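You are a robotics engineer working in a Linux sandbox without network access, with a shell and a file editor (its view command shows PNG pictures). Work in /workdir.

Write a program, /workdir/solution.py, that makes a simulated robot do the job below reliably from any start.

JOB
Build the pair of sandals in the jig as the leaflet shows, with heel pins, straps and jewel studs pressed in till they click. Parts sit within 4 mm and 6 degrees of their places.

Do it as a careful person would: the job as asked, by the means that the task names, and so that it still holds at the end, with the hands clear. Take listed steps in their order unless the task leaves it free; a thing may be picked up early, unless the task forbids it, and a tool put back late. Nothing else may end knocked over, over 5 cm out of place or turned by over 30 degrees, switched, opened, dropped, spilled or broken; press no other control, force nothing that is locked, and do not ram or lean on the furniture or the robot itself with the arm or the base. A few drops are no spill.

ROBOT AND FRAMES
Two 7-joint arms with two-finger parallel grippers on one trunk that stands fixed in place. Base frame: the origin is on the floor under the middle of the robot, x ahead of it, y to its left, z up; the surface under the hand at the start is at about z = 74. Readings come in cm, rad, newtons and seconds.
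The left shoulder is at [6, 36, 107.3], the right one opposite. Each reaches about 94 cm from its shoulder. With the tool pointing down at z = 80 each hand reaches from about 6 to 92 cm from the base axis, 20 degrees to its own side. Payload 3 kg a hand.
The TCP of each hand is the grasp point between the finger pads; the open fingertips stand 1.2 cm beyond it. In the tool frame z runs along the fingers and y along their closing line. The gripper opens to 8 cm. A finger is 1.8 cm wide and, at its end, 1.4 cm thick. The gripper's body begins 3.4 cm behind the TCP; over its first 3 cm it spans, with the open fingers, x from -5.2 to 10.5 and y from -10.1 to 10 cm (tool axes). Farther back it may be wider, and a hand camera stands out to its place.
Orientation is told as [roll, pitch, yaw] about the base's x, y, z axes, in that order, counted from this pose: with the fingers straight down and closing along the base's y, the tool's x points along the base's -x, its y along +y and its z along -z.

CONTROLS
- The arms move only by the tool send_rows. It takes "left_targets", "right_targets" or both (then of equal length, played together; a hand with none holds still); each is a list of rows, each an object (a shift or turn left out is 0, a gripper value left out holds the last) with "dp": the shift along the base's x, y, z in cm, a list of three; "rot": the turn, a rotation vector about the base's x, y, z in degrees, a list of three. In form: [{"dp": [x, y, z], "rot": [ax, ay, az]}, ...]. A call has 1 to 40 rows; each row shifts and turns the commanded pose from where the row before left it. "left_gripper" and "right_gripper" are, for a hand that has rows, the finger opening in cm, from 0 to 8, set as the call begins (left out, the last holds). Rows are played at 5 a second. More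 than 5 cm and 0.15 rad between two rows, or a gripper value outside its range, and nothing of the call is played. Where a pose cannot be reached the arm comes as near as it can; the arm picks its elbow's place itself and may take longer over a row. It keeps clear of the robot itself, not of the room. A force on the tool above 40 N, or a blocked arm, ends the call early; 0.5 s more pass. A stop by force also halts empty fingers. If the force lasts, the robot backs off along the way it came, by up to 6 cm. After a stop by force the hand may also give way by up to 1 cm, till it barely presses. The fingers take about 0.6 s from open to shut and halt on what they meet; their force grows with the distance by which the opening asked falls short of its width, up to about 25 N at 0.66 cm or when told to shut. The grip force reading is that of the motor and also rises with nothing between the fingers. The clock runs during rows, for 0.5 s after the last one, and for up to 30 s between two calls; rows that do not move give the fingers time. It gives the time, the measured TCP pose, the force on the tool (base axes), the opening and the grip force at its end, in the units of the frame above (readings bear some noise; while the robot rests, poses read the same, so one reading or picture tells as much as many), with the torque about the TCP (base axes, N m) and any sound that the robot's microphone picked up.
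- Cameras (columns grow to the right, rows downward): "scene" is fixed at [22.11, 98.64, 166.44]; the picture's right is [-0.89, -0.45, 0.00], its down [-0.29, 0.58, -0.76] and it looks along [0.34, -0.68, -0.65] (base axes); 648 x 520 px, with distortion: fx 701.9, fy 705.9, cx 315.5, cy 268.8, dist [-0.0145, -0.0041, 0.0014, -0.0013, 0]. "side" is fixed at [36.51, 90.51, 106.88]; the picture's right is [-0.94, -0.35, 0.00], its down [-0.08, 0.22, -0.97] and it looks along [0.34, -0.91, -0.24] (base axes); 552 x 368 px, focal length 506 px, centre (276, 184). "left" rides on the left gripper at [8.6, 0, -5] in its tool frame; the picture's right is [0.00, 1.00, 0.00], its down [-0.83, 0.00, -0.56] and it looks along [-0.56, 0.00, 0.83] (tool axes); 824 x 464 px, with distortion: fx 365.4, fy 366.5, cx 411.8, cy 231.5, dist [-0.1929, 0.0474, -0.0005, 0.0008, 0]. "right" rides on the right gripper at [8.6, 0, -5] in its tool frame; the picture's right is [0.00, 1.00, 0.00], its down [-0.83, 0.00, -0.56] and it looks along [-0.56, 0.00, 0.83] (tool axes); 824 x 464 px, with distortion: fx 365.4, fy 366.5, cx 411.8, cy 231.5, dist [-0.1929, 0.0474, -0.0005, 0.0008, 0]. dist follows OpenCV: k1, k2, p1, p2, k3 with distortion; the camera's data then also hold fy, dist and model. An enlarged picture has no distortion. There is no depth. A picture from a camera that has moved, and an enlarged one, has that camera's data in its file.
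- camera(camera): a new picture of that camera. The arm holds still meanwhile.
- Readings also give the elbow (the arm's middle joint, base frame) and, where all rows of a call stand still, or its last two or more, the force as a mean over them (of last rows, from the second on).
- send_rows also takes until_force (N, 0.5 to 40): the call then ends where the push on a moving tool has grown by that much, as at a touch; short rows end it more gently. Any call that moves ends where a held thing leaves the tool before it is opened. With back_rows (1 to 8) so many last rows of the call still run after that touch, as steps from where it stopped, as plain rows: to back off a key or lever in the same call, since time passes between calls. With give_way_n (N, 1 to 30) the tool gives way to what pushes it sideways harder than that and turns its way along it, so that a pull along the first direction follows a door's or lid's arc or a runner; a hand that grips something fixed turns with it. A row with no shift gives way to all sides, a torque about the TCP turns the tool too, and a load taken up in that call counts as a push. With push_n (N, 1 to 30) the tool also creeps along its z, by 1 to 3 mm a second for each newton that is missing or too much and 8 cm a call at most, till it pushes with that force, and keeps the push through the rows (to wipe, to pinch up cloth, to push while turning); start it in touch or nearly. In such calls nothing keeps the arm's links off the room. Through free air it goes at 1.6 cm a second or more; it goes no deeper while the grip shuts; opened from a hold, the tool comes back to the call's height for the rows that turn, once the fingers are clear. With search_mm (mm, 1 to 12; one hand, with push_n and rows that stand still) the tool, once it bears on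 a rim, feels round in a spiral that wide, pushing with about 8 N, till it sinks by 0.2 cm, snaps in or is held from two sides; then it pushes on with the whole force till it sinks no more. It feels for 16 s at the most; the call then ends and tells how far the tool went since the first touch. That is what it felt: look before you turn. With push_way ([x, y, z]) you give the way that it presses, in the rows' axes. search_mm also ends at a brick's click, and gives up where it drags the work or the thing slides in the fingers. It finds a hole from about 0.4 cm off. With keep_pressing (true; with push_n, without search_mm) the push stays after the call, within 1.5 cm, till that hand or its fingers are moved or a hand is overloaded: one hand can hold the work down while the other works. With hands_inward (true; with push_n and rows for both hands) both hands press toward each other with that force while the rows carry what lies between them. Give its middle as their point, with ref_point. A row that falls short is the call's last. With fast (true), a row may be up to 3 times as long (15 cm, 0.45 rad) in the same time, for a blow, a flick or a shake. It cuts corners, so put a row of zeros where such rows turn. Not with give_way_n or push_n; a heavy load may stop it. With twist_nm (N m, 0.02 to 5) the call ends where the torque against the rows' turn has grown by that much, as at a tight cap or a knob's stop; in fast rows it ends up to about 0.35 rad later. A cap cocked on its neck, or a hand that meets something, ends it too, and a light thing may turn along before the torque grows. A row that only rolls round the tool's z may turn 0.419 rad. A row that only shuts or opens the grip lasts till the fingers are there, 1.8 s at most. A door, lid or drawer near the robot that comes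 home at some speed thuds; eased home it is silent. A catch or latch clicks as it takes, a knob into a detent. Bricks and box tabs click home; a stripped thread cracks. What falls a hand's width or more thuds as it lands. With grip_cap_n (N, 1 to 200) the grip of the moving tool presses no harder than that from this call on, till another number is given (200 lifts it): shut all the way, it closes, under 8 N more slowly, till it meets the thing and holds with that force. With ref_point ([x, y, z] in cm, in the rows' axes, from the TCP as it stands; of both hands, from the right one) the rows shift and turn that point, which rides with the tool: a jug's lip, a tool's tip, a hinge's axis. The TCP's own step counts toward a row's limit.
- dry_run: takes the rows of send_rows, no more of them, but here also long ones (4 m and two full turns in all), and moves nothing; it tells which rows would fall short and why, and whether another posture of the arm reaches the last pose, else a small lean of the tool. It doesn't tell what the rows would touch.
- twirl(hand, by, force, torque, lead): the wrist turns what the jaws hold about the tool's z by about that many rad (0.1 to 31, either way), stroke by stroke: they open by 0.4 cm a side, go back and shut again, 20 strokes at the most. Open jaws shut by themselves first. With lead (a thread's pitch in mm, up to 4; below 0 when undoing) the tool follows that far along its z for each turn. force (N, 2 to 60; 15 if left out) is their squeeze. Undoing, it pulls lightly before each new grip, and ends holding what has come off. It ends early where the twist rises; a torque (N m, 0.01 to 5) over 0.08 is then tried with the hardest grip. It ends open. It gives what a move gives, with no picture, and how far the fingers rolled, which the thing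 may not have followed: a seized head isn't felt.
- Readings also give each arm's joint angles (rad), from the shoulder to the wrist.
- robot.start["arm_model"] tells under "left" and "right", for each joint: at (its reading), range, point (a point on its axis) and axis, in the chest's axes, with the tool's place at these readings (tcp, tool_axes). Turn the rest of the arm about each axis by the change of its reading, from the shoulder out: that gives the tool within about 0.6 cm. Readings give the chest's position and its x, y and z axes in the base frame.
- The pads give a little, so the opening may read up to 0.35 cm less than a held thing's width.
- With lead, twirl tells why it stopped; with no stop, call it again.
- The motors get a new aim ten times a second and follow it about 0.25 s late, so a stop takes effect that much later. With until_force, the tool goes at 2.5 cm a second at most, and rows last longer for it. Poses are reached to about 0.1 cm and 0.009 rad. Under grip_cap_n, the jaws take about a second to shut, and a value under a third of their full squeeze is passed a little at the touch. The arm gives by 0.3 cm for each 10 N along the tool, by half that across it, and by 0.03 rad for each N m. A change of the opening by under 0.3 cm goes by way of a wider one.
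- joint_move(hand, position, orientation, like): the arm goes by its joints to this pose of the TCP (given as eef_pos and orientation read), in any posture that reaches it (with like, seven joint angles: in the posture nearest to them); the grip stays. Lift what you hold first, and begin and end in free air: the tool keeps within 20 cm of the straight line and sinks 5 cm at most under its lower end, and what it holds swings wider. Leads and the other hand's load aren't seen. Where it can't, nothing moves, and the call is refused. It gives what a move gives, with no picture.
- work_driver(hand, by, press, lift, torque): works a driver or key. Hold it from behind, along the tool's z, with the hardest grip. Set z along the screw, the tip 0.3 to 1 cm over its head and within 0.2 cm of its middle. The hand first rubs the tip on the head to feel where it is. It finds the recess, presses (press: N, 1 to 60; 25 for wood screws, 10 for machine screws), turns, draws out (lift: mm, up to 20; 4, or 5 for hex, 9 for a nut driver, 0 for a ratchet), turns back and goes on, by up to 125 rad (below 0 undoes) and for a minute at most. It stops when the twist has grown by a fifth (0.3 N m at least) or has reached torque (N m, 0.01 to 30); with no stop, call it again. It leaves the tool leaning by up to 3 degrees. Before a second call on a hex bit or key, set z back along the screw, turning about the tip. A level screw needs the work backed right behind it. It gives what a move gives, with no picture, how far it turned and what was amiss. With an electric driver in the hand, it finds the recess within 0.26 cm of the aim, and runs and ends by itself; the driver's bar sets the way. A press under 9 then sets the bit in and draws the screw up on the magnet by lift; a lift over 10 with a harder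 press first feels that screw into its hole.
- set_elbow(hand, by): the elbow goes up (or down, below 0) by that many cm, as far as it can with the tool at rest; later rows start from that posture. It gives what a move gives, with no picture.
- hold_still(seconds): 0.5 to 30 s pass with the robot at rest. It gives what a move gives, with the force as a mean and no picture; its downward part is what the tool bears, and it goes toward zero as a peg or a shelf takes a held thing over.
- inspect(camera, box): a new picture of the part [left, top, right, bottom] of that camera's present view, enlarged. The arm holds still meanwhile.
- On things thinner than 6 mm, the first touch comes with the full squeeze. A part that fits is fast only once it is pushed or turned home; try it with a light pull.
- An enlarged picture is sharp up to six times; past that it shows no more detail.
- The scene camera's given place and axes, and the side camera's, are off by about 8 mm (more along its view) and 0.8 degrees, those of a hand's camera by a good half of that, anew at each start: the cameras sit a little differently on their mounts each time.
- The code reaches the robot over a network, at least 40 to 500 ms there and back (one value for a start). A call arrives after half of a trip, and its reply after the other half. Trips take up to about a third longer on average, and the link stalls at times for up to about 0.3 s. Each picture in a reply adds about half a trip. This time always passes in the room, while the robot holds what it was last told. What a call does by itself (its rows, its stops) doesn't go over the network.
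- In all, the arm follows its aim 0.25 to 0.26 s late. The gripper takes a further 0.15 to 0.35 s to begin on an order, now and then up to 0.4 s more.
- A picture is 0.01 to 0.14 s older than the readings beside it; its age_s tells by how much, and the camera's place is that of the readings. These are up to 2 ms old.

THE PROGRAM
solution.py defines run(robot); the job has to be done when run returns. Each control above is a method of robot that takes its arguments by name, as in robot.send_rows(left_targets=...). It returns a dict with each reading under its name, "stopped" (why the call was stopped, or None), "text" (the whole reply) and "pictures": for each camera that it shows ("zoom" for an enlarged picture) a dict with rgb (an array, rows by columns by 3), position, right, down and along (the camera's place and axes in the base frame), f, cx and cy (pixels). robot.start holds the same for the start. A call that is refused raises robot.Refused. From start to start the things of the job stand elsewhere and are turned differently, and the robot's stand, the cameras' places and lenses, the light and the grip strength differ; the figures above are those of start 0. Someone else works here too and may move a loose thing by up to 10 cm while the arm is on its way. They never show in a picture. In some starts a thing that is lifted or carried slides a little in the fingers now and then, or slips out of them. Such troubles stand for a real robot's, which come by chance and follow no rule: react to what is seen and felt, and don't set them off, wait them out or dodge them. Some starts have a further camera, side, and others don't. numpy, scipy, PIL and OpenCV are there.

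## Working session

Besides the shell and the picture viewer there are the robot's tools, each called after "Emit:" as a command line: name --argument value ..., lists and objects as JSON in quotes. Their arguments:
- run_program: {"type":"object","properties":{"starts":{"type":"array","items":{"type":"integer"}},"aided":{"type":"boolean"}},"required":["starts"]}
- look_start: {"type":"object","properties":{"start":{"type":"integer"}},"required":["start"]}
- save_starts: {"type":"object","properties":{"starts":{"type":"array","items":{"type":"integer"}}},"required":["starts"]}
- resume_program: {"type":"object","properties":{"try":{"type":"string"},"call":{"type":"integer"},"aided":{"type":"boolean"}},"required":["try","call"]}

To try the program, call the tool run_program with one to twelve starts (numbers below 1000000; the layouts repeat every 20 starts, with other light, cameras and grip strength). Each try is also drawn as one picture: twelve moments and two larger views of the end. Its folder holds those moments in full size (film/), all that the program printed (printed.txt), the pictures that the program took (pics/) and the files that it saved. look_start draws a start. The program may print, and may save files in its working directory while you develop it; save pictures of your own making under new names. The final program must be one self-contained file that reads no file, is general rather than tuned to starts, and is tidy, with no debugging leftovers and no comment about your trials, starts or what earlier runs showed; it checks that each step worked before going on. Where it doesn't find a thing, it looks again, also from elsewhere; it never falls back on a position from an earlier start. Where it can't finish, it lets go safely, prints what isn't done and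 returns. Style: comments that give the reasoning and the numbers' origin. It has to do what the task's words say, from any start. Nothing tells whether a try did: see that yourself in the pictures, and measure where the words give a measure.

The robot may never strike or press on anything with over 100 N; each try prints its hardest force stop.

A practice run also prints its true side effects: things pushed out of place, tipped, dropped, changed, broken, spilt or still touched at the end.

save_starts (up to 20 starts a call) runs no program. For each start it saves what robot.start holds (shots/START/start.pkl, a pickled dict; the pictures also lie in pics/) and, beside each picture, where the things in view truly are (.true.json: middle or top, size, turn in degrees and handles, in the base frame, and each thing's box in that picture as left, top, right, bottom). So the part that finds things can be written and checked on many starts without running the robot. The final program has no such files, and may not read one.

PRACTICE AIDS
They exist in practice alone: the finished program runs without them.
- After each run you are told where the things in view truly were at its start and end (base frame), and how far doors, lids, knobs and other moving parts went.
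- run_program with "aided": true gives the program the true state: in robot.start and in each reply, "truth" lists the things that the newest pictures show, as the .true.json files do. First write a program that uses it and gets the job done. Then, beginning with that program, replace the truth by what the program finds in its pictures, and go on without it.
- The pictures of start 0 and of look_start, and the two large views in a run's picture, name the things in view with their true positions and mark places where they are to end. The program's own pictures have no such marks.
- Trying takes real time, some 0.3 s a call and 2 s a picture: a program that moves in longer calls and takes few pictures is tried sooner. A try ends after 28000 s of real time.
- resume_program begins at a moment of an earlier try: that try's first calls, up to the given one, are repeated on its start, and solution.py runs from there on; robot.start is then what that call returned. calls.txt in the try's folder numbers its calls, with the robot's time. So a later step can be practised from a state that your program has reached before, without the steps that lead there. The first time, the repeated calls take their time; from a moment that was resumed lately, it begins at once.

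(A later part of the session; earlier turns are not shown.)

```bash
cd /workdir; cat src/e_arm.py
```

```text
# ---------------------------------------------------------------- the hand's bulk

# Gripper body, the box on its back, the camera with its stalk, and the wrist.
BODY = [box(-2.1, 2.1, -10.2, 10.2, -10, -3.4), box(-5.2, -2.1, -1.7, 1.7, -8, -4.4),
        box(6.8, 10.6, -1.5, 1.5, -7.5, -3.2), box(2.1, 8, -1.5, 1.5, -11, -7), lathe(0, 0, [(5, -21), (5, -10)], 8)]
# The same as a few balls (x, y, z, radius), to keep the two hands apart. The last holds the wrist's links.
BALLS = np.array([[0, 0, -1, 4], [0, 6, -5, 6], [0, -6, -5, 6], [8.6, 0, -6, 4], [0, 0, -13, 7], [0, 0, -22, 13]])


def skin_of(solids, spacing):
    shape = Shape(solids, step=spacing)
    points = np.vstack([shape.hull, shape.edge, scatter(shape.triangles, 0.8 * spacing)[0]])
    return points[np.unique(np.floor(points / spacing * 1.5), axis=0, return_index=True)[1]]


PAD, BACKING, SHAFT = finger_solids(0)[:3]
PAD_POINTS = skin_of([np.concatenate([PAD[:, :2], BACKING[:, 2:]], axis=1)], 0.33)
SHAFT_POINTS, BODY_POINTS, BODY_DETAIL = skin_of([SHAFT], 0.55), skin_of(BODY, 1.6), skin_of(BODY[:4], 0.6)


def placed(poses, points):
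    """These points, given in each of many poses' own frames, in the outer frame."""
    return points @ poses[:, :3, :3].transpose(0, 2, 1) + poses[:, None, :3, 3]


def room_under(ground, tools, points, wider):
    """For each pose, the least height of these points of the tool over things that are taken as so much wider."""
    spots = (placed(np.float32(some), np.float32(points)) for some in np.array_split(tools, 1 + len(tools) // 200))
    return np.concatenate([(s[..., 2] - ground.at(s, wider)).min(axis=1) for s in spots])


def finger_room(ground, tools, openings, margin=0.0):
    """The pads may come within 0.04 cm of what is under them; the coarser points of the shafts need more room."""
    room = np.full(len(tools), np.inf)
    for side in (1, -1):
        moved = tools.copy()
        moved[:, :3, 3] += side * np.broadcast_to(openings, len(tools))[:, None] / 2 * tools[:, :3, 1]
        for points, above in ((PAD_POINTS, 0.04), (SHAFT_POINTS, 0.1 + margin / 2)):
            room = np.minimum(room, room_under(ground, moved, points * [1, side, 1], 0.1 + margin) - above)
    return room


def headroom(ground, tools, openings, margin=0.0):
    """By how much each pose keeps the hand above the ground, with things taken as wider by a margin.

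    The body's coarse points need much room. Where that alone rules a pose out, finer points decide.
    """
    fingers = finger_room(ground, tools, openings, margin)
    body = room_under(ground, tools, BODY_POINTS, 0.6 + margin) - 0.4 - margin
    close = np.nonzero((body < 0) & (fingers > -0.5))[0]
    close = close[room_under(ground, tools[close], BODY_POINTS, 0.1 + margin) > 0.25 + margin]
    body[close] = room_under(ground, tools[close], BODY_DETAIL, 0.25 + margin) - 0.25 - margin
    return np.minimum(fingers, body)


def hands_gap(tools, other):
    """The gap between a hand in each of these poses and the other hand."""
    distances = np.linalg.norm(placed(tools, BALLS[:, :3])[:, :, None] - apply(other, BALLS[:, :3]), axis=-1)
    return (distances - BALLS[:, 3:] - BALLS[:, 3]).min(axis=(1, 2))


def divided(start, path, shift, degrees):
    """The poses along a path, at most so many cm and degrees apart."""
    poses = []
    for a, b in zip([start] + path, path):
        count = max(np.linalg.norm(b[:3, 3] - a[:3, 3]) / shift, np.degrees(np.linalg.norm(turn_between(a, b))) / degrees)
        poses += [blend(a, b, (i + 1) / np.ceil(count)) for i in range(int(np.ceil(count))) if count > 1e-4]
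    return poses


def viewpoint(target, distance, heading, slant):
    """The tool's pose that has its camera look at a point, toward a heading and so far off the vertical.

    The point is kept 10 degrees above the picture's middle, well away from the fingers.
    """
    rotation = turn(Z, heading) @ turn(Y, 24 - slant) @ TOOL_DOWN
    sight = turn(Z, heading) @ turn(Y, -slant) @ -Z
    return pose(target - distance * sight - rotation @ CAMERA[:3, 3], rotation)


# ---------------------------------------------------------------- the arms

class Trouble(Exception):
    """A step didn't go as it should."""


class Dropped(Trouble):
    def __init__(self, arm):
        super().__init__(f"the {arm.load.part.name} slipped out of the {arm.hand} hand")
        self.arm = arm


# What a hand holds: the part, its pose in the tool's frame, and the width between the pads.
Load = collections.namedtuple("Load", "part at width")
# cm that a hand on its way keeps from things beside it. It cuts corners, so with less room it goes more slowly.
MARGINS = (1.2, 0.5, 0)
TOUCH = 5       # N; well over the force reading's noise of about 1 N, and too little to do harm


class Link:
    """The robot, its latest readings, and the count of the clicks that it has heard."""

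    def __init__(self, robot):
        self.robot, self.readings, self.clicks, self.arms = robot, robot.start, 0, []

    def play(self, rows, rest=1, **options):
        """Plays each hand's rows together, then some still ones, as the arms follow 0.25 s late."""
        count = max(len(own) for own in rows.values()) + rest
        for first in range(0, count, 40):
            padded = {hand + "_targets": (own + [{}] * (count - len(own)))[first:first + 40] for hand, own in rows.items()}
            self.readings = self.robot.send_rows(**padded, **options)
            self.clicks += sum(str(self.readings.get("heard")).count(word) for word in ("snap", "click"))
            for arm in self.arms:
                gone = f"({arm.hand} hand): the held thing left" in str(self.readings["stopped"])
                if arm.load and (gone or arm.read("opening") < min(0.12, arm.load.width - 0.4)):
                    raise Dropped(arm)
            if self.readings["stopped"]:
                break
        return self.readings["stopped"]


class Arm:
    """One arm with its hand and camera. Poses are told in the bench's frame."""

    def __init__(self, link, hand, base):
        start = link.robot.start
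        self.link, self.hand, self.base = link, hand, base
        link.arms.append(self)
        self.mount, self.cast = np.eye(4), np.zeros(3)      # how its camera differs from the told one, and in colour
        self.lens = {key: start["pictures"][hand][key] for key in ("f", "fy", "cx", "cy", "dist")}
        self.size = np.array(start["pictures"][hand]["rgb"].shape[1::-1])
        self.offsets, self.pictured = [], None
        self.eye = View(start["pictures"][hand])
        self.note(self.eye)
        self.load = None
        model, chest = start["arm_model"][hand], pose(start["chest position"], np.transpose(start["chest axes"]))
        self.home, self.limits = np.array(model["at"]), np.array(model["range"]).T
        self.limits[0, 3] = max(self.limits[0, 3], 0.5)       # the elbow is straight at about 0.47 rad
        self.pivots, self.axes = apply(chest, model["point"]), unit(model["axis"]) @ chest[:3, :3].T
        self.end = chest @ pose(model["tcp"], np.transpose(model["tool_axes"]))

    def read(self, name):
        return np.array(self.link.readings[f"{self.hand}_{name}"])

    def reading(self):
        return pose(self.read("eef_pos"), Rotation.from_euler("xyz", self.read("orientation")).as_matrix() @ TOOL_DOWN)

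    def note(self, view):
        """The pictures' poses, on which all measuring rests, differ a little from the arm's own readings."""
        self.pictured = self.reading()
        self.offsets.append(twist_between(self.pictured, view.told @ inverse(CAMERA), self.pictured[:3, 3]))

    def tool(self):
        """The tool's pose. The readings bear some noise; a picture taken since the last move has none."""
        reading = self.reading()
        offset = self.offsets[-1] if np.allclose(reading, self.pictured) else np.median(self.offsets[-15:], axis=0)
        return inverse(self.base) @ twisted(reading, offset, reading[:3, 3])

    def fingers(self):
        return apply(self.tool(), mesh(finger_solids(self.read("opening"))))

    def triangles(self):
        return np.concatenate([self.fingers(), apply(self.tool(), mesh(BODY))])

    def look(self, points=None, margin=1.0):
        """A picture, enlarged round these points if there are any."""
        if points is None:
            picture = self.link.robot.camera(camera=self.hand)["pictures"][self.hand]
        else:
            picture = self.link.robot.inspect(camera=self.hand, box=self.frame(points, margin))["pictures"]["zoom"]
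        view = View(picture, self.hand, self.mount, self.cast)
        self.note(view)
        view.pose = inverse(self.base) @ view.pose
        view.screens = view.local(self.fingers())
        return view

    def would_see(self, tool, points, blockers):
        """The share of these points that the camera would see from a pose of the tool."""
        self.eye.pose = tool @ CAMERA
        return 1 - self.eye.hides(points, blockers).mean()

    def frame(self, points, margin):
        """The box in the camera's own picture that holds these points; it is no smaller than stays sharp."""
        local = apply(inverse(self.tool() @ CAMERA @ self.mount), points)
        flat = np.clip(local[:, :2] / np.maximum(local[:, 2:], 1), -1.2, 1.2)
        square, (k1, k2, *_) = (flat ** 2).sum(axis=1, keepdims=True), self.lens["dist"]
        pixels = flat * (1 + k1 * square + k2 * square ** 2) * self.lens["f"] + [self.lens["cx"], self.lens["cy"]]
        half = np.ptp(pixels, axis=0) / 2 + margin * self.lens["f"] / max(np.median(local[:, 2]), 5)
        half = self.size * np.clip((half / self.size).max(), 1 / 12, 1 / 2)
        middle = np.clip((pixels.min(axis=0) + pixels.max(axis=0)) / 2, half, self.size - half)
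        return [int(value) for value in np.r_[middle - half, middle + half]]

    def forward(self, joints):
        """For rows of joint angles: the tool's poses, and the joints' points and axes, in the base frame."""
        rotation, shift = np.tile(np.eye(3), (len(joints), 1, 1)), np.zeros((len(joints), 3))
        pivots, axes = [], []
        for pivot, axis, change in zip(self.pivots, self.axes, (joints - self.home).T):
            pivots.append(rotation @ pivot + shift)
            axes.append(rotation @ axis)
            rotation = rotation @ Rotation.from_rotvec(np.outer(change, axis)).as_matrix()
            shift = pivots[-1] - rotation @ pivot
        tools = np.tile(np.eye(4), (len(joints), 1, 1))
        tools[:, :3, :3], tools[:, :3, 3] = rotation @ self.end[:3, :3], rotation @ self.end[:3, 3] + shift
        return tools, np.stack(pivots, axis=1), np.stack(axes, axis=1)

    def may_reach(self, tools):
        """Whether the stretched arm, 71.9 cm to the wrist, is long enough. The wrist is 20.7 cm behind the TCP and 8.8 aside."""
        goals = self.base @ tools
        span = goals[:, :3, 3] - 20.7 * goals[:, :3, 2] - self.pivots[0]
        return np.hypot(dots(span, goals[:, :3, 2]), np.linalg.norm(np.cross(span, goals[:, :3, 2]), axis=1) - 8.8) < 71.6

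    def postures(self, tools):
        """Joint angles for many poses (damped least squares from the start's posture), and which are reached."""
        goals, (low, high) = self.base @ tools, self.limits
        joints = np.tile(self.home, (len(goals), 1))
        stiffness = np.array([1, 1, 0.5, 1, 0.7, 1, 3])     # the last joint is to do the turning about the tool
        for step in range(16):
            reached, pivots, axes = self.forward(joints)
            errors = np.c_[(goals - reached)[:, :3, 3] / 30,
                           Rotation.from_matrix(goals[:, :3, :3] @ reached[:, :3, :3].transpose(0, 2, 1)).as_rotvec()]
            slopes = np.concatenate([np.cross(axes, reached[:, None, :3, 3] - pivots) / 30, axes], axis=2) * stiffness[:, None]
            normal = slopes.transpose(0, 2, 1) @ slopes + np.eye(6) * (0.1 if step < 5 else 0.002)
            change = (slopes @ np.linalg.solve(normal, errors[..., None]))[..., 0] * stiffness
            change[:, :6] *= np.minimum(1, 0.5 / np.maximum(np.abs(change[:, :6]).max(axis=1, keepdims=True), 1e-9))
            joints = joints + change
            joints[:, :6] = np.clip(joints[:, :6], low[:6], high[:6])
        middle = (low[6] + high[6]) / 2
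        joints[:, 6] = (joints[:, 6] - middle + np.pi) % (2 * np.pi) + middle - np.pi
        return joints, np.abs(errors).max(axis=1) < 0.005

    def wrist_room(self, joints, ground):
        """By how much the wrist and the forearm clear the ground; they come low behind a leaning hand.

        They are taken as balls of 5.7 cm: three along the wrist's axis, where the forearm bulges out, and two further up.
        """
        _, pivots, axes = self.forward(joints)
        wrist, across, up = pivots[:, 5], axes[:, 5], unit(pivots[:, 3] - pivots[:, 5])
        balls = apply(inverse(self.base), np.stack([wrist + a * across + b * up for a, b in (
            (-1, 0), (3, 0), (7, 0), (6, 10), (2, 20))], axis=1))
        return (balls[..., 2] - np.maximum(ground.at(balls, 3.5) + 5.7, ground.at(balls, 6) + 4)).min(axis=1)

    def solve(self, tools, ground):
        """Joint angles for many poses, and each one's strain.

        The strain grows as a joint nears its limit or the hand crosses to the other side. It is infinite
        where the pose is out of reach, or the wrist would come within 0.7 cm of something.
        """
        joints, reached = np.tile(self.home, (len(tools), 1)), self.may_reach(tools)
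        if reached.any():
            joints[reached], reached[reached.copy()] = self.postures(tools[reached])
        spare = np.minimum(joints - self.limits[0], self.limits[1] - joints)
        strain = 8 * (np.maximum(0.5 - spare, 0) ** 2).sum(axis=1) + 0.3 * joints[:, 4] ** 2
        strain += (np.maximum(-SIDE[self.hand] * (self.base @ tools)[:, 1, 3], 0) / 25) ** 2
        room = self.wrist_room(joints, ground)
        strain += 0.12 * np.maximum(4 - room, 0) ** 2
        return joints, np.where(reached & (spare.min(axis=1) > 0.08) & (room > 0.7), strain, np.inf)

    def rows(self, poses):
        """Rows that lead from the present pose through these."""
        turned = self.base[:3, :3]
        return [{"dp": (turned @ (b - a)[:3, 3]).tolist(), "rot": np.degrees(turned @ turn_between(a, b)).tolist()}
                for a, b in zip([self.tool()] + poses, poses)]

    def can_follow(self, path):
        return "every row is in reach" in self.link.robot.dry_run(**{self.hand + "_targets": self.rows(path)})["text"]

    def follow(self, path, shift=4.5, opening=None, **options):
        """Moves along a path, so many cm a row; tells why it was stopped, if it was."""
        if opening is not None:
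            options[self.hand + "_gripper"] = float(np.clip(opening, 0, 8))
        stopped = self.link.play({self.hand: self.rows(divided(self.tool(), path, shift, 8))}, **options)
        late = "left the tool" in str(stopped)        # a loss that has been dealt with may be told one call late
        return self.follow(path, shift, **options) if late else stopped

    def feel(self, goal, force):
        """Goes straight to a pose or to a touch. It slows down toward the end, where a touch is likeliest."""
        here = self.tool()
        length = np.linalg.norm((goal - here)[:3, 3])
        path = [blend(goal, here, left / length) for left in (0.9, 0.65, 0.45, 0.3, 0.15) if left < length - 0.1]
        return self.follow(path + [goal], 0.4, until_force=force)

    def move(self, path, shift=4.5, opening=None, **options):
        """Follows a path through free air, where the hand has to arrive. After a push it falls short at first."""
        stopped = self.follow(path, shift, opening, **options)
        if not stopped and 0.4 < self.misses(path[-1]) < 2.5:
            stopped = self.follow(path[-1:], 1)
        if stopped or self.misses(path[-1]) > 0.6:
            raise Trouble(f"the {self.hand} hand didn't arrive ({stopped or 'out of reach'})")
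        if self.touches():
            raise Trouble(f"the {self.hand} hand touches something")

    def touches(self):
        return np.linalg.norm(self.read("wrist_force")) > TOUCH

    def misses(self, goal):
        """How far the hand is from a pose; a turn counts by its effect 8 cm away."""
        here = self.tool()
        return max(np.linalg.norm((goal - here)[:3, 3]), 8 * np.linalg.norm(turn_between(here, goal)))

    def settle(self, goal):
        """Takes out what a move leaves of an error, up to 0.1 cm and 0.009 rad. The joints stick over less."""
        for _ in range(3):
            here = self.tool()
            off = np.linalg.norm((goal - here)[:3, 3]) > 0.07 or np.linalg.norm(turn_between(here, goal)) > 0.009
            if off and not self.touches():
                self.follow([goal])

    def wound_up(self):
        """With the upper arm upright, joints 1 and 3 share an axis and drift apart, till one of them is at its end."""
        return np.abs(self.read("joint angles")[[0, 2]]).max() > 1.2

    def unwind(self):
        """Goes back to the usual posture, with the elbow up. The hand swings about on the way."""
        like = self.postures(self.tool()[None])[0][0]
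        self.link.readings = self.link.robot.joint_move(hand=self.hand, position=self.read("eef_pos").tolist(),
                                                        orientation=self.read("orientation").tolist(), like=like.tolist())

    def route(self, goal, ground, other=None, start=None, margin=MARGINS[0]):
        """The lowest way to a pose that keeps a margin: up, across and down, and round the leaflet or the other hand.

        The hand turns as it would if the joints moved evenly, so that none of them runs into its limit.
        """
        here = self.tool() if start is None else start
        joints = self.postures(np.array([here, goal]))[0]
        turns = [here] + [inverse(self.base) @ t for t in self.forward(np.linspace(*joints, 4)[1:3])[0]] + [goal]
        if np.abs(joints[1] - joints[0])[4:].max() < 1.5:
            turns = [here, goal]
        for height, limit in itertools.product((0, 8, 11, 14, 18, 22, 27), (99, 22)):
            lifted = [shifted(end, Z * max(height - end[2, 3], 0)) for end in (here, goal)]
            ends = [end[:3, 3] - X * max(end[0, 3] - limit, 0) for end in lifted]
            across = [pose(p, t[:3, :3]) for p, t in zip(np.linspace(*ends, len(turns)), turns)]
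            poses = np.array([lifted[0]] + divided(lifted[0], across + lifted[1:], 1.5, 6))
            room = min(headroom(ground, poses, opening, margin).min() for opening in (2, 8))
            if self.load:
                points = placed(poses, apply(self.load.at, self.load.part.shape.points[::3]))
                room = min(room, (points[..., 2] - ground.at(points, 1 + 1.25 * margin)).min())
            if room > 1.2 and (other is None or hands_gap(np.r_[poses, [goal]], other).min() > 1.5):
                if self.wrist_room(self.postures(poses[::2])[0], ground).min() > 0.6 + 0.75 * margin:
                    return [lifted[0]] + across + [lifted[1], goal]
        return None

    def any_route(self, goal, ground, other=None, start=None):
        """A route with the widest margin that there is room for, and the cm a row at which it may be followed."""
        for margin in MARGINS:
            path = self.route(goal, ground, other, start, margin)
            if path:
                return path, 1.5 + 2.5 * margin
        return None, 0
```

```bash
cd /workdir; cat src/g_cell.py; cat src/i_job.py
```

```text
# ---------------------------------------------------------------- getting about and looking

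# Where the left camera looks for an overview (x, y, heading, slant); the right one mirrors it. Every spot
# that a hand can reach is seen from the front and from a side, with about 13 pixels to a cm.
SURVEY = np.array([(-3, 14, 0, 15), (-3, 38, 0, 15), (15, 38, 0, 18), (12, 14, 0, 18), (24, 14, 0, 25), (33, 31, 0, 33),
                   (30, 27, -70, 30), (10, 4, -90, 30), (6, 32, -90, 24), (6, 36, 90, 24), (32, 33, 60, 30)])
AREA = np.array([(-20, -48), (47, 48)])
TABLE = 74      # its height in the base frame, as the robot's data give it


class Cell:
    """The two arms at the bench: how they get about, and how they find the parts."""

    def __init__(self, robot):
        pictures = robot.start["pictures"]
        base, _ = find_bench([View(pictures[name]) for name in ("left", "right", "scene")], TABLE)
        self.link, self.bench = Link(robot), Bench()
        self.arms = [Arm(self.link, hand, base) for hand in HANDS]
        self.surveys, self.calibrated = 0, False
        self.mishaps = Trouble, robot.Refused, ValueError       # the last where a picture shows too little to fit
        self.lost = []      # spots near which a part has gone missing

    def other(self, arm):
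        return self.arms[arm is self.arms[0]]

    def resting(self, *without):
        return self.bench.others(*without, *(arm.load.part for arm in self.arms if arm.load))

    def loose(self):
        return [part for part in self.resting() if not part.fitted]

    def ground(self, *without):
        return self.bench.bare.bearing(self.resting(*without))

    def go(self, arm, goal, opening=None):
        """Takes a hand to a pose; the other one makes room first if it is idle and in the way."""
        other, ground = self.other(arm), self.ground()
        if not other.load and other.misses(self.parking(other)) > 1:
            path = SIDE[arm.hand] * (goal[1, 3] - other.tool()[1, 3]) > 0 and arm.route(goal, ground, other.tool())
            if not path or not arm.can_follow(path):
                self.park(other)
        path, shift = arm.any_route(goal, ground, other.tool())
        if not path:
            raise Trouble(f"there is no clear way for the {arm.hand} hand")
        arm.move(path, shift, opening)

    def parking(self, arm):
        """Out to the side, before the shoulder and 27 cm above the table."""
        return pose(apply(inverse(arm.base), (42, 57 * SIDE[arm.hand], 101)), TOOL_DOWN)

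    def park(self, arm):
        goal = self.parking(arm)
        if arm.misses(goal) > 1:
            path, shift = arm.any_route(goal, self.ground())
            arm.move(path or [shifted(arm.tool(), 10 * Z - 10 * X), goal], shift or 2)
        if arm.wound_up():
            arm.unwind()

    def rise(self, arm, back=0.0):
        """Takes an empty hand back along its fingers, then up till they can open or shut freely."""
        away, ground = arm.tool() @ pose(-back * Z), self.ground()
        room = min(headroom(ground, away[None], opening, 0.3)[0] for opening in (0, 3, 6, 8))
        if back or room < 1:
            arm.move([away, shifted(away, Z * np.clip(1.5 - room, 1.5, 12))], 1.2)

    def survey(self):
        """Both hands take pictures of the whole bench at once; each survey does so from other stops."""
        views, ground = [], self.ground()
        for arm in self.arms * (self.surveys > 0):
            self.park(arm)
        for x, y, heading, slant in SURVEY + np.array([(0, 0, 0, 0), (-4, 4, 25, 5), (3, 2, -25, -4)])[self.surveys % 3]:
            rows = {}
            for arm in self.arms:
                goal = viewpoint(np.array([x, y * SIDE[arm.hand], 0]), 28.5, heading * SIDE[arm.hand], slant)
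                path = np.isfinite(arm.solve(goal[None], ground)[1][0]) and arm.route(goal, ground)
                if path:
                    rows[arm.hand] = arm.rows(divided(arm.tool(), path, 4.5, 8))
            if rows:
                self.link.play(rows, rest=2, **{hand + "_gripper": 8 for hand in rows})
                views += [arm.look() for arm in self.arms if arm.hand in rows]
        self.surveys += 1
        return views

    def calibrate(self, views):
        """Ties each arm's readings and camera to the bench; each arm has its own small errors."""
        fits = [calibrate([view for view in views if view.hand == arm.hand], arm.base, arm.mount) for arm in self.arms]
        if min(score for *_, score in fits) < 0.5:
            for arm in self.arms:
                arm.base, _ = find_bench(views, TABLE)
            raise Trouble("the jig and the racks aren't where they seemed to be")
        for arm, (base, mount, _) in zip(self.arms, fits):
            own = [view for view in views if view.hand == arm.hand]
            arm.base, arm.mount, arm.cast = base, mount, np.median([view.off_colour() for view in own], axis=0)
            for view in own:
                view.pose, view.cast = inverse(arm.base) @ view.pose, arm.cast
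        self.bench.find_leaflet(views)
        self.calibrated = True

    def take_vantage(self, arm, points, blockers, eyes, distances, slants, axes=(1, 1, 1)):
        """Takes a camera to where it sees most of some points, and crosswise, in these axes, to how other eyes do."""
        target, other, ground = (points.min(axis=0) + points.max(axis=0)) / 2, self.other(arm), self.ground()
        points = points[::max(1, len(points) // 60)]
        spots = np.array(list(itertools.product(distances, range(-140, 141, 20), slants)))
        tools = np.array([viewpoint(target, *spot) for spot in spots])
        joints, strain = arm.solve(tools, ground)
        free = (headroom(ground, tools, 8, 1.5) > 1.5) & (strain < 1.5) & ((hands_gap(tools, other.tool()) > 2.5) | (not other.load))
        if free.any():
            cost = 0.2 * strain + 0.06 * np.abs(joints - arm.read("joint angles")).max(axis=1) + 0.3 * spots[:, 0] / distances[0]
            tools, cost, blockers = tools[free], cost[free], np.concatenate(blockers)
            seen = np.array([arm.would_see(tool, points, blockers) for tool in tools])
            sights, fresh = unit((target - (tools @ CAMERA)[:, :3, 3]) * axes), 0.87        # the sine of 60 degrees
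            for eye in eyes:
                fresh = np.minimum(fresh, np.linalg.norm(np.cross(sights, unit((target - eye) * axes)), axis=1))
            for tool in tools[np.argsort(cost - seen / max(seen.max(), 0.01) * fresh)[:6]]:
                path = arm.route(tool, ground, other.tool() if other.load else None)
                if path and (not other.load or arm.can_follow(path)):
                    return self.go(arm, tool, 8)
        raise Trouble(f"the {arm.hand} camera can't get a view")

    def look_round(self, points, count, margin, without=(), views=()):
        """Adds enlarged pictures of some points from so many new sides."""
        middle, views = points.mean(axis=0), list(views)
        arm = min(self.arms, key=lambda a: np.linalg.norm(a.tool()[:2, 3] - middle[:2]) - 2 * SIDE[a.hand] * apply(a.base, middle)[1])
        distance = max(17, 1.7 * np.linalg.norm(points - middle, axis=1).max())
        for _ in range(count):
            self.take_vantage(arm, points + 0.1 * Z, self.bench.blockers(self.resting(*without), middle),
                              [view.pose[:3, 3] for view in views], (distance, distance + 8), (15, 30, 45))
            views.append(arm.look(points, margin))
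        return views

    def examine(self, part):
        """Reads a part anew from close by. If it isn't there, it counts as missing."""
        views = self.look_round(part.points(), 2, 2.5, [part])
        reading = self.bench.read_again(part, views, thorough=True)
        if reading.score < CLEAR:
            views = self.look_round(part.points(), 1, 3.5, [part], views)
            reading = self.bench.read_again(part, views, thorough=True)
        part.examined = True
        if reading.score > SEEN:
            part.adopt(reading)
        elif not part.fitted:
            self.bench.parts.remove(part)
            self.bench.phantoms.append(part)
            if not self.search_close(views, part.centre()):
                self.lost.append(part.centre())

    def examine_unclear(self):
        for part in self.resting():
            if part.score < CLEAR and not part.examined:
                self.examine(part)

    def search_close(self, views, spot):
        """Searches close pictures for the missing parts, and tells whether they showed any."""
        count = len(self.bench.parts)
        reach = 5 + max(SHAPES[name].radius for name in self.bench.missing())
        self.bench.search(views, spot[:2] - reach, spot[:2] + reach)
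        return len(self.bench.parts) > count

    def take_stock(self, views, low, high):
        """Strikes out the loose parts that these pictures don't bear out, then finds the missing ones.

        Whatever is unclear gets a look from close by.
        """
        for part in self.loose():
            if (low < part.centre()[:2]).all() and (part.centre()[:2] < high).all():
                reading = self.bench.judge(part.name, part.at, views, self.resting(part), self.ground(part))
                if len(reading.views) > 1 and (reading.score < 0.4 or apart(part.shape, part.at, reading.at) > 0.8):
                    self.bench.parts.remove(part)
        doubts, visited = self.bench.search(views, low, high), []
        self.examine_unclear()
        for doubt in doubts:
            fresh = all(np.linalg.norm(doubt.centre() - spot) > 4 for spot in visited)
            if doubt.name in self.bench.missing() and fresh and len(visited) < 4 and doubt.score > 0.15:
                visited.append(doubt.centre())
                self.search_close(self.look_round(doubt.points(), 3, 3.5), doubt.centre())

    def find_lost(self):
        """Someone may have moved a part by up to 10 cm, and one that falls mostly rolls no farther."""
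        while self.lost:
            spot, count = self.lost.pop(), len(self.bench.missing())
            if count:
                around = np.r_[ring(circle(*spot[:2], 12, 12), 0), ring(circle(*spot[:2], 6, 6), 0)]
                around[:, 2] = np.minimum(self.bench.bare.at(around, 0), 6) + 0.5
                reach = 13 + max(SHAPES[name].radius for name in self.bench.missing())
                self.take_stock(self.look_round(around, 4, 3), spot[:2] - reach, spot[:2] + reach)
                if len(self.bench.missing()) >= count and not self.lost:
                    self.take_stock(self.survey(), *AREA)


# ---------------------------------------------------------------- the order of the work

PRESSES = (8, 15, 22, 28)       # N; with the arm's sideways drag, the last stays under the robot's stop at 40 N
MOVES, SETBACKS = 150, 15       # the job needs about 30 moves; it is given up after so many setbacks at one seat


def on_jig(part):
    """Whether a part lies on the jig, or so near that it would be in the way of the fingers."""
    x, y, _ = part.points().T
    return ((x > -5) & (x < 22) & (np.abs(y) < 11)).any()


class Job(Worker):
    """Fills the seats in the leaflet's order, and makes good what goes wrong on the way."""

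    def begin(self):
        views = self.survey()
        self.calibrate(views)
        self.take_stock(views, *AREA)

    def open_seats(self):
        return [seat for seat in self.seats if not seat.part]

    def work(self):
        """Makes one move after another; after a setback it first finds out how things stand."""
        setbacks = collections.Counter()
        for _ in range(MOVES):
            try:
                if not self.calibrated:
                    self.begin()
                self.put_right()
                if not self.open_seats():
                    return self.look_over()
                self.advance(self.open_seats()[0])
            except self.mishaps as trouble:
                print("Setback:", trouble)
                setbacks[len(self.open_seats())] += 1
                if max(setbacks.values()) == SETBACKS:
                    return
                self.take_note(trouble)

    def take_note(self, trouble):
        """What falls may knock the top part off a stack, and what has shifted takes along what lies on it."""
        if isinstance(trouble, Dropped):
            arm, part = trouble.arm, trouble.arm.load.part
            part.at, part.checks, arm.load = arm.tool() @ arm.load.at, 0, None
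            below = [seat for seat in self.seats if seat.is_next() and seat.name == part.name and seat.error(part)[0] < 1]
            if below:       # it may well have fallen into its seat
                part.at = twin(part.shape, below[0].pose(), part.at)
                part.doubt()
            else:
                self.bench.parts.remove(part)
                self.lost.append(part.centre())
            for side in HANDS:
                self.reopen([seat for seat in self.seats if seat.side == side and seat.part][-1:])
        if isinstance(trouble, Shifted):
            self.reopen([seat for seat in self.seats[self.seats.index(trouble.seat):] if seat.side == trouble.seat.side])

    def reopen(self, seats):
        """Has the parts in these seats looked at again; they count as loose unless a pin holds them together."""
        for seat in seats:
            if seat.part:
                seat.part.doubt()
                if not any(s.part and s.side == seat.side and s.name == "pin" for s in self.seats):
                    seat.part.fitted, seat.part.checks, seat.part = False, 0, None

    def free_hands(self):
        for arm in sorted(self.arms, key=lambda arm: bool(arm.load)):
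            if arm.load:
                self.lay_down(arm)
            else:
                self.rise(arm)

    def put_right(self):
        """Frees the hands, looks at whatever may no longer be where it was, and finishes what stands in a seat."""
        self.free_hands()
        for arm in self.arms:
            if arm.wound_up():
                self.park(arm)
        self.examine_unclear()
        self.find_lost()
        for seat, part in itertools.product(self.seats, self.loose()):
            if seat.is_next() and not part.fitted and seat.takes(part) and part.checks < (5 if seat.name in SNAPS else 2):
                self.finish(seat, part, self.arms[HANDS.index(seat.side)])

    def advance(self, seat):
        """One move toward filling a seat."""
        parts = [part for part in self.loose() if part.name == seat.name]
        if not parts:
            self.bench.phantoms.clear()
            self.take_stock(self.survey(), *AREA)
            if seat.name not in [part.name for part in self.loose()]:
                raise Trouble(f"no {seat.name} is to be seen")
            return
        part = max(parts, key=lambda p: 100 * on_jig(p) + SIDE[seat.side] * p.centre()[1])
        in_the_way = [other for other in self.loose() if other is not part and on_jig(other)]
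        if in_the_way:
            self.move_part(max(in_the_way, key=lambda p: p.points()[:, 2].max()))
        else:
            self.move_part(part, seat)

    def move_part(self, part, seat=None, waiting=()):
        """Takes a part to its seat, or aside if there is none; or first takes away a part that is in its way."""
        if not part.examined and part.name in ("shank", "stud"):     # the overview shows too little of them
            return self.examine(part)
        neighbours = sorted((p for p in self.loose() if p is not part and p not in waiting),
                            key=lambda p: cKDTree(p.points()).query(part.points()[::5])[0].min())[:4]
        for other in neighbours:
            points = part.points()
            if (BARE_TABLE.bearing([other]).at(points, 0) > points[:, 2] + 0.5).mean() > 0.02:
                return self.move_part(other, None, (*waiting, part))
        if len(part.failures) > 2 and not part.laid and self.shove_free(part):
            return
        for skewed in (False, True):
            for plan, goal in self.plans(part, seat, skewed)[:5]:
                if self.within_reach(plan.pick.arm, plan.pick.tool, plan.put.tool if plan.meeting is None else plan.meeting @ plan.pick.grip):
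                    return self.carry_out(part, plan, goal)
            for without in [[other] for other in neighbours] + [neighbours]:
                if without and self.plans(part, seat, skewed, without):
                    return self.move_part(without[0], None, (*waiting, part))
        if not self.shove_free(part):
            part.doubt()
            raise Trouble(f"the hands can't get at the {part.name}")

    def shove_free(self, part):
        """Shoves a part to where it is easier to pick up, and tells whether there was a way to."""
        for shove in shoves(part, self.ground(part), self.arms)[:8]:
            if self.within_reach(shove.arm, shove.start, shifted(shove.start, shove.travel)):
                part.failures.clear()
                self.shove(part, shove)
                return True
        return False

    def plans(self, part, seat, skewed, without=()):
        """The ways to move a part, best first, each with the seat at which it ends, if it does.

        How a part will sit in a skewed grip isn't known beforehand, so with one it is only laid aside.
        """
        grips, ground = grips_of(part.name, skewed), self.ground(part, *without)
        picks = grips.holds(part.at, ground, self.arms)
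        for key, hold in picks.items():
            repeats = sum(np.abs(hold.grip - grip).max() < 0.5 for grip in part.failures)
            picks[key] = hold._replace(cost=hold.cost + 1.5 * repeats)
        plans, puts = [], {}
        if seat and not skewed:
            puts = grips.holds(seat.pose(), ground, self.arms, seat.step.lifts, upright=3)
            plans = [(plan.cost, plan, seat) for plan in grips.plans(picks, puts)]
            if not puts:
                return []
        if min([plan[0] for plan in plans], default=np.inf) > 4:
            for arm in self.arms:
                among = np.array([hold.number for hold in grips.cheapest(picks, arm, 50)], int)
                aside = self.table_holds(part, grips, self.ground(*without), arm, among) if len(among) else {}
                plans += [(plan.cost + 2 + 3 * part.laid, plan, None) for plan in grips.plans(picks, aside)]
                if puts and len(among):
                    plans += [(plan.cost + 2.5, plan, seat) for plan in grips.handovers(picks, puts, arm, self.other(arm), ground)]
        kept = []
        for _, plan, goal in sorted(plans, key=lambda plan: plan[0]):
            if all(plan.pick.arm is not k.pick.arm or np.linalg.norm(turn_between(plan.pick.tool, k.pick.tool)) > 0.2 for k, _ in kept):
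                kept.append((plan, goal))
        return kept[:8]

    def within_reach(self, arm, first, then):
        """Asks the robot whether an arm can go to one pose and on to another; its own choice of posture decides that."""
        ground = self.ground()
        self.park(self.other(arm))
        there, onward = (arm.any_route(goal, ground, self.other(arm).tool(), start)[0] for start, goal in ((None, first), (first, then)))
        return bool(there and onward) and arm.can_follow(there + onward)

    def carry_out(self, part, plan, seat):
        part.failures.append(plan.pick.grip)        # struck out again if all goes well
        try:
            self.pick(part, plan.pick)
        finally:
            part.doubt()
        if plan.meeting is not None:
            self.pass_on(plan)
        if seat:
            self.insert(seat, plan.put)
            self.inspect_seat(seat, part)
            self.finish(seat, part, plan.put.arm)
        else:
            self.lay_down(plan.put.arm)
        part.failures.pop()

    def finish(self, seat, part, arm):
        """Presses a part that stands in its seat home, if it has yet to click or isn't quite down, and checks it.

        A click between two moves may go unheard, so one that stays silent counts as fast after two full presses.
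        """
        part.checks += 1
        part.doubt()
        if not seat.takes(part):
            raise Trouble(f"the {part.name} lies beside its place")
        if (seat.name in SNAPS and not self.link.clicks) or seat.error(part)[1] > 0.15:
            self.press(arm, seat, part, PRESSES if seat.name in SNAPS else PRESSES[:1])
            self.inspect_seat(seat, part)
        beside, above = seat.error(part)
        if beside > 0.35 or above > 0.2:
            raise Trouble(f"the {part.name} isn't down in its place")
        if seat.name in SNAPS and not self.link.clicks and part.checks < 2:
            raise Trouble(f"the {part.name} didn't click")
        seat.part, part.fitted, part.examined, self.link.clicks = part, True, True, 0
        print("Done:", seat)

    def look_over(self):
        """Measures the parts on top of each sandal once more, against the job's 0.4 cm and 6 degrees."""
        for side in HANDS:
            seats = [seat for seat in self.seats if seat.side == side][-5:]
            views = self.look_round(np.vstack([seat.part.points() for seat in seats]), 2, 1, [seat.part for seat in seats])
            for seat in seats:
                part = seat.part
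                blockers = self.bench.blockers(self.resting(part), part.centre())
                at, score, _ = fit(part.shape, part.at, views, NARROWING[1:], slack(0.3, 3), blockers)
                place = twin(part.shape, seat.nominal, at)
                off = np.linalg.norm(apply(at, part.shape.centre) - apply(place, part.shape.centre))
                if score < 0.4 or off > 0.4 or np.degrees(np.linalg.norm(turn_between(place, at))) > 6:
                    print(f"Not sure: the {seat} looks out of its place")

    def leave(self):
        """Lays down what is still held, takes both hands clear, and tells what isn't done."""
        for step in [self.free_hands] * 2 + [functools.partial(self.park, arm) for arm in self.arms * 2]:
            try:
                step()
            except self.mishaps as trouble:
                print("Setback:", trouble)
                self.take_note(trouble)
        for seat in self.open_seats():
            print("Not done:", seat)


def run(robot):
    job = Job(robot)
    job.work()
    job.leave()
```

```bash
cd /workdir; cat src/h_work.py
```

```text
# ---------------------------------------------------------------- handling a part

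JIG_SHAPE = Shape(JIG + STEEL, step=0.15)
HOVER = 1.6     # cm between a part and its support while the two are measured


def between_pads(part, tool, width):
    """Whether a part reaches at least 0.2 cm in between the pads; by less than that it slips out."""
    x, y, z = apply(inverse(tool), part.points()).T
    return ((np.abs(x) < 0.9) & (np.abs(y) < width / 2 + 0.3) & (z < FINGERTIP - 0.2)).any()


class Shifted(Trouble):
    def __init__(self, seat):
        super().__init__(f"the {seat} doesn't lie as it did")
        self.seat = seat


class Worker(Cell):
    """Picks parts up, passes them on, lays them aside, seats them and presses them home."""

    def __init__(self, robot):
        super().__init__(robot)
        self.seats = []
        for step, side in itertools.product(STEPS, HANDS):
            self.seats.append(Seat(step, side, self.seats))

    def table_holds(self, part, grips, ground, arm, among=None, lifts=(0, 0.1, 0.25)):
        """For each grip, the best way for an arm to lay a part on the table; what it then takes to seat it counts too."""
        usual, result = grips_of(part.name), {}
        seats = [seat.usual_holds(self.bench.bare, self.arms) for seat in self.seats if seat.name == part.name and not seat.part]
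        numbers = np.unique([number for puts in seats for _, number in puts]).astype(int)
        for cost, at in table_spots(part, ground, arm.hand):
            holds = grips.holds(at, ground, [arm], lifts, among)
            picks = usual.holds(at, ground, self.arms, among=numbers) if holds and len(numbers) else {}
            onward = min([plan.cost for puts in seats for plan in usual.plans(picks, puts)] + [7])
            for key, hold in holds.items():
                total = hold.cost + cost + 0.6 * onward
                if key not in result or total < result[key].cost:
                    result[key] = hold._replace(cost=total)
        return result

    def pick(self, part, hold):
        arm = hold.arm
        self.go(arm, shifted(hold.tool @ pose(-RUN_IN * Z), 3 * Z), hold.opening)
        tool = self.confirm(part, arm) @ hold.tool
        self.close_on(part, hold, tool)
        if arm.follow([shifted(arm.tool(), 2.2 * Z)], 0.5, until_force=15) and arm.tool()[2, 3] < tool[2, 3] + 1.5:
            self.let_go(arm, hold.opening)
            raise Trouble(f"the {part.name} is caught on something")
        view = arm.look(apply(arm.tool() @ arm.load.at, part.shape.hull))
        score = self.measure_load(arm, [view], inverse(hold.square) @ hold.grip)
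        if score < 0.35 or not between_pads(part, shifted(arm.tool(), 0.15 * arm.tool()[:3, 2]), hold.width):
            arm.feel(tool, TOUCH)
            self.let_go(arm, hold.opening)
            raise Trouble(f"the {part.name} isn't in the hand as it should be")

    def confirm(self, part, arm):
        """Checks from just above it that a part still lies as it did; returns the small shift in its reading."""
        view = arm.look(apply(part.at, part.shape.hull))
        blockers = self.bench.blockers(self.resting(part), part.centre())
        _, score, visible = fit(part.shape, part.at, [view], NARROWING[2:], slack(0.08, 1.5), blockers)
        reading = self.bench.read_again(part, part.views[:3] + [view])
        new = twin(part.shape, reading.at, part.at)
        if (score < 0.45 and visible > 0.2) or apart(part.shape, part.at, new) > 0.4:
            raise Trouble(f"the {part.name} doesn't lie as it did")
        change, part.at = new @ inverse(part.at), new
        return change

    def close_on(self, part, hold, tool):
        """Brings the open fingers round a part and shuts them. They may touch what it lies on."""
        arm = hold.arm
        arm.move([tool @ pose(-RUN_IN * Z)], 1.5)
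        if arm.feel(tool, TOUCH):
            short = max(apply(inverse(arm.tool()), tool[:3, 3])[2], 0)
            tool = tool @ pose(-(short + 0.03) * Z)
            if short > 0.4 or not between_pads(part, tool, hold.width):
                self.rise(arm, RUN_IN - short)
                raise Trouble(f"the hand met something on its way to the {part.name}")
        arm.settle(tool)
        arm.follow([], opening=0, rest=3)
        skew = angle(hold.grip[:3, 1], hold.square[:3, 1])        # a skewed part gets narrower if it turns square
        if not hold.width - 0.45 - skew / 25 < arm.read("opening") < hold.width + 0.3 + skew / 100:
            arm.follow([], opening=max(hold.opening, arm.read("opening") + 0.5), rest=3)
            self.rise(arm, RUN_IN)
            raise Trouble(f"the fingers didn't close on the {part.name} as they should")
        arm.load = Load(part, inverse(arm.tool()) @ part.at, arm.read("opening") + 0.1)

    def let_go(self, arm, opening):
        """Opens the fingers and takes them away; the part stays where the hand had it."""
        part = arm.load.part
        part.at, part.checks, arm.load = arm.tool() @ arm.load.at, 0, None
        part.doubt()
        arm.follow([], opening=max(opening, arm.read("opening") + 0.5), rest=3)
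        self.rise(arm, RUN_IN)

    def measure_load(self, arm, views, square=pose()):
        """Finds how a part really sits in the hand, and tells how much of its outline bears that out.

        If it isn't as expected it has turned square to the pads, slid along them or turned about the closing line.
        """
        part, tool = arm.load.part, arm.tool()
        blockers = self.bench.blockers(self.resting(), tool[:3, 3]) + [a.triangles() for a in self.arms]
        starts = [pose()] + [blend(pose(), square, 0.5), square] * (not np.allclose(square, pose()))
        slips = [pose(rotation=turn(Y, degrees)) for degrees in (7, -7, 15, -15, 30, -30)]
        slips += [pose(shift) for shift in (0.8 * Z, 0.8 * X, -0.8 * X, -0.8 * Z)]
        known, best = slack((0.4, 0.15, 0.4), (4, 10, 4), tool[:3, :3]), None
        for number, slip in enumerate(starts + slips, 1):
            found = fit(part.shape, tool @ slip @ arm.load.at, views, NARROWING[1:], known, blockers, tool[:3, 3])
            if best is None or found[1] > best[1] + 0.05:
                best = found
            if best[1] > SEEN and number >= len(starts):
                break
        if best[1] > 0.35:
            part.at = twin(part.shape, best[0], tool @ arm.load.at)
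            arm.load = arm.load._replace(at=inverse(tool) @ part.at)
        return best[1]

    def lay_down(self, arm):
        """Lowers the held part till it touches the bare table, or till the fingers all but do, and lets go."""
        arm.follow([], rest=2)      # shows whether the part is still there
        part, ground = arm.load.part, self.ground()
        grips = grips_of(part.name).only(arm.load)
        holds = self.table_holds(part, grips, ground, arm, lifts=(0, 0.1, 0.25, 0.5, 1, 2))
        if holds:
            tool = min(holds.values(), key=lambda hold: hold.cost).tool
        else:       # no stance suits the way it is held, so it goes down as it hangs
            spots = [(x, y * SIDE[arm.hand], 0) for x, y in STRIP]
            tools = np.array([pose(spot, arm.tool()[:3, :3]) for spot in spots])
            points = placed(tools, apply(arm.load.at, part.shape.points))
            tool = tools[(ground.at(points, SPARE).max(axis=1) + (points[..., 0].min(axis=1) < TABLE_EDGE + 2)).argmin()]
        opening, points = min(arm.load.width + 2 * GAP, 8), apply(tool @ arm.load.at, part.shape.points)
        tool = shifted(tool, -Z * min((points[:, 2] - ground.at(points, 0)).min(), headroom(ground, tool[None], opening)[0]))
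        self.go(arm, shifted(tool, 2 * Z))
        arm.feel(tool, 3)
        self.let_go(arm, opening)
        level = settled(part.name, part.at, self.ground(part))
        part.at, part.laid = part.at if level is None else level, part.laid + 1

    def shove(self, part, shove):
        """Shoves a part along with a fingertip; where it ends is only roughly known."""
        arm, way = shove.arm, unit(shove.travel)
        self.go(arm, shifted(shove.start, 3 * Z), shove.opening)
        part.doubt()
        if arm.feel(shove.start, TOUCH) and arm.misses(shove.start) > 0.4:
            self.rise(arm, 1)
            raise Trouble(f"the hand met something on its way to the {part.name}")
        start = arm.tool()
        arm.follow([shifted(start, shove.travel + 0.05 * Z)], 0.3, until_force=8)
        part.at = shifted(part.at, way * max((arm.tool() - start)[:3, 3] @ way - 1, 0))
        arm.move([shifted(arm.tool(), 0.2 * Z - 0.5 * way), shifted(arm.tool(), 4 * Z - 0.5 * way)], 1)

    def pass_on(self, plan):
        """One hand holds the part out, and the other takes it."""
        giver, taker, part = plan.pick.arm, plan.put.arm, plan.pick.arm.load.part
        self.park(taker)
        self.go(giver, twin(part.shape, plan.meeting, plan.meeting @ plan.pick.grip @ giver.load.at) @ inverse(giver.load.at))
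        take = plan.meeting @ plan.put.grip
        self.approach(taker, take @ pose(-6 * Z), plan.put.opening)
        try:
            hull = apply(giver.tool() @ giver.load.at, part.shape.hull)
            if self.measure_load(giver, [arm.look(hull) for arm in self.arms]) < 0.4:
                raise Trouble(f"the {part.name} isn't in the hand as it should be")
            self.close_on(part, plan.put, twin(part.shape, part.at, plan.meeting) @ plan.put.grip)
        except Trouble:
            taker.move([take @ pose(-14 * Z)], 2)
            raise
        giver.load = None
        giver.follow([], opening=plan.pick.width + 2 * GAP, rest=3)
        giver.move([giver.tool() @ pose(-3 * Z)], 1)
        giver.move([giver.tool() @ pose(-9 * Z)])
        self.park(giver)
        if self.measure_load(taker, [taker.look(apply(part.at, part.shape.hull))]) < 0.35:
            raise Trouble(f"the {part.name} isn't in the hand as it should be")

    def approach(self, arm, goal, opening):
        """Goes to a pose close to the other hand, the last stretch along the fingers."""
        path = arm.route(goal @ pose(-9 * Z), self.ground(), self.other(arm).tool())
        if not path:
            raise Trouble(f"there is no clear way for the {arm.hand} hand")
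        arm.move(path + [goal], opening=opening)

    def aim(self, seat, hold, height):
        """The tool's pose that has the held part so high over its seat."""
        load = hold.arm.load
        return shifted(twin(load.part.shape, seat.pose(), hold.tool @ load.at), height * Z) @ inverse(load.at)

    def least_height(self, seat, hold):
        """How near to its seat the hand can bring a part, as it now holds it, and still open."""
        tool, load = self.aim(seat, hold, 0), hold.arm.load
        room = min(headroom(self.ground(), tool[None], opening)[0] for opening in (load.width, hold.opening))
        if -room > seat.step.lifts[-1] + 0.16:
            raise Trouble(f"the fingers would be in the way of the {load.part.name}")
        return max(seat.step.lifts[0], -room - 0.04)

    def surroundings(self, seat):
        """The support's edges within 5 cm of a seat."""
        edges = apply(seat.support.part.at, seat.support.part.shape.edge) if seat.support else JIG_SHAPE.edge
        return edges[np.linalg.norm(edges - seat.nominal[:3, 3], axis=1) < 5]

    def watch(self, arm, seat, part):
        """Has the other hand's camera look at a part and its seat, crosswise to this hand's own camera."""
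        wanted = np.r_[apply(part.at, part.shape.edge[::1 + len(part.shape.edge) // 300]), self.surroundings(seat)[::2] + 0.05 * Z]
        blockers = self.bench.blockers(self.resting(part), part.centre()) + [arm.triangles()]
        self.take_vantage(self.other(arm), wanted, blockers, [(arm.tool() @ CAMERA)[:3, 3]], (32, 40), (45, 57, 68), (1, 1, 0))

    def measure_both(self, seat, arm):
        """Measures a part and its support in the same two pictures, so that the cameras' errors cancel."""
        part, support = arm.load.part, seat.support.part if seat.support else None
        part.at = arm.tool() @ arm.load.at
        focus = np.r_[apply(part.at, part.shape.hull), self.surroundings(seat)]
        views = [a.look(focus, 0.7) for a in self.arms]
        if self.measure_load(arm, views) < 0.4:
            raise Trouble(f"the {part.name} isn't in the hand as it should be")
        blockers = self.bench.blockers(self.resting(support), seat.nominal[:3, 3]) + [a.triangles() for a in self.arms]
        blockers.append(part.triangles())
        if support:
            at, score, _ = fit(support.shape, support.at, views, NARROWING[2:], slack(0.12, (0.3, 0.3, 1.5)), blockers,
                               seat.nominal[:3, 3])
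            if score < 0.35:
                raise Shifted(seat.support)
            support.at = at
        else:
            seat.jig = fit(JIG_SHAPE, pose(), views, NARROWING[3:], slack(0.06, 0.05), blockers[1:], seat.nominal[:3, 3])[0]
        return views

    def insert(self, seat, hold):
        """Lines the held part up over its seat and lowers it in.

        Once it is in its holes it is never drawn back: it would lift what it sticks in.
        """
        arm, part, step = hold.arm, hold.arm.load.part, seat.step
        self.least_height(seat, hold)
        self.go(arm, self.aim(seat, hold, step.entry + HOVER))
        part.at, self.link.clicks = arm.tool() @ arm.load.at, 0
        self.watch(arm, seat, part)
        stuck = None
        for _ in range(5):
            try:
                self.measure_both(seat, arm)
            except Shifted:
                if stuck is not None:       # the support has come up with it
                    arm.feel(stuck, TOUCH)
                    self.let_go(arm, hold.opening)
                raise
            above, ready = (self.aim(seat, hold, step.entry + height) for height in (HOVER, 0.3))
            if arm.misses(above) > 0.5:
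                arm.move([above], 1)
                continue
            lift = self.least_height(seat, hold)
            arm.move([ready], 0.5, until_force=TOUCH)
            arm.settle(ready)
            for force in (TOUCH, 15):
                arm.follow([self.aim(seat, hold, lift - 0.04)], max(0.12, step.entry / 20), until_force=force)
                height = (arm.tool() @ arm.load.at - seat.pose())[2, 3]
                entered = height < max(lift + 0.2, step.entry - step.guide)
                if not entered or height < lift + 0.5:
                    break
            if entered:
                return self.let_go(arm, hold.opening)
            stuck = arm.tool()
            arm.move([above], 0.6)
        raise Trouble(f"the {part.name} won't go in")

    def inspect_seat(self, seat, part):
        """Reads a part in its seat anew, as both cameras see it."""
        views = [arm.look(apply(part.at, part.shape.hull), 1.5) for arm in self.arms]
        blockers = self.bench.blockers(self.resting(part), part.centre()) + [arm.triangles() for arm in self.arms]
        place = twin(part.shape, seat.pose(), part.at)
        at, score, _ = max((fit(part.shape, start, views, NARROWING[1:], slack(0.3, 3), blockers)
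                            for start in (place, blend(place, part.at, 0.5), part.at)), key=lambda found: found[1])
        if score < 0.45 or painted(part.shape, at, views, blockers) < 0.35:
            raise Trouble(f"the {part.name} isn't in its place")
        part.at, part.views = twin(part.shape, at, place), views

    def press(self, arm, seat, part, forces):
        """Presses on a part's middle with the shut fingers, harder by steps till it clicks."""
        crown = part.shape.skin[np.hypot(*part.shape.skin[:, :2].T) < 0.6, 2].max()
        top, ground = apply(part.at, crown * Z), self.ground(part)
        home = np.r_[top[:2], seat.nominal[2, 3] + crown + FINGERTIP]
        tools = np.array([pose(home, turn(Z, heading) @ TOOL_DOWN) for heading in range(-165, 181, 15)])
        joints, strain = arm.solve(tools, ground)
        cost = strain + 0.3 * np.abs(joints - arm.read("joint angles")).max(axis=1)
        cost += 10 * (headroom(ground, tools, 0, 0.3) < 0.1) + 10 * (hands_gap(tools, self.other(arm).tool()) < 2)
        tool = tools[cost.argmin()]
        above = shifted(tool, Z * (part.points()[:, 2].max() + FINGERTIP + 0.7 - home[2]))
        self.go(arm, shifted(above, 1.5 * Z), 0)
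        arm.move([above], 1)
        arm.follow([shifted(tool, -0.3 * Z)], 0.2, until_force=TOUCH)
        for force in forces:
            arm.follow([], rest=10, push_n=force)
            if self.link.clicks:
                break
        arm.move([shifted(arm.tool(), 4.5 * Z)], 1.5)
        arm.follow([], opening=8, rest=2)
        self.watch(arm, seat, part)
```

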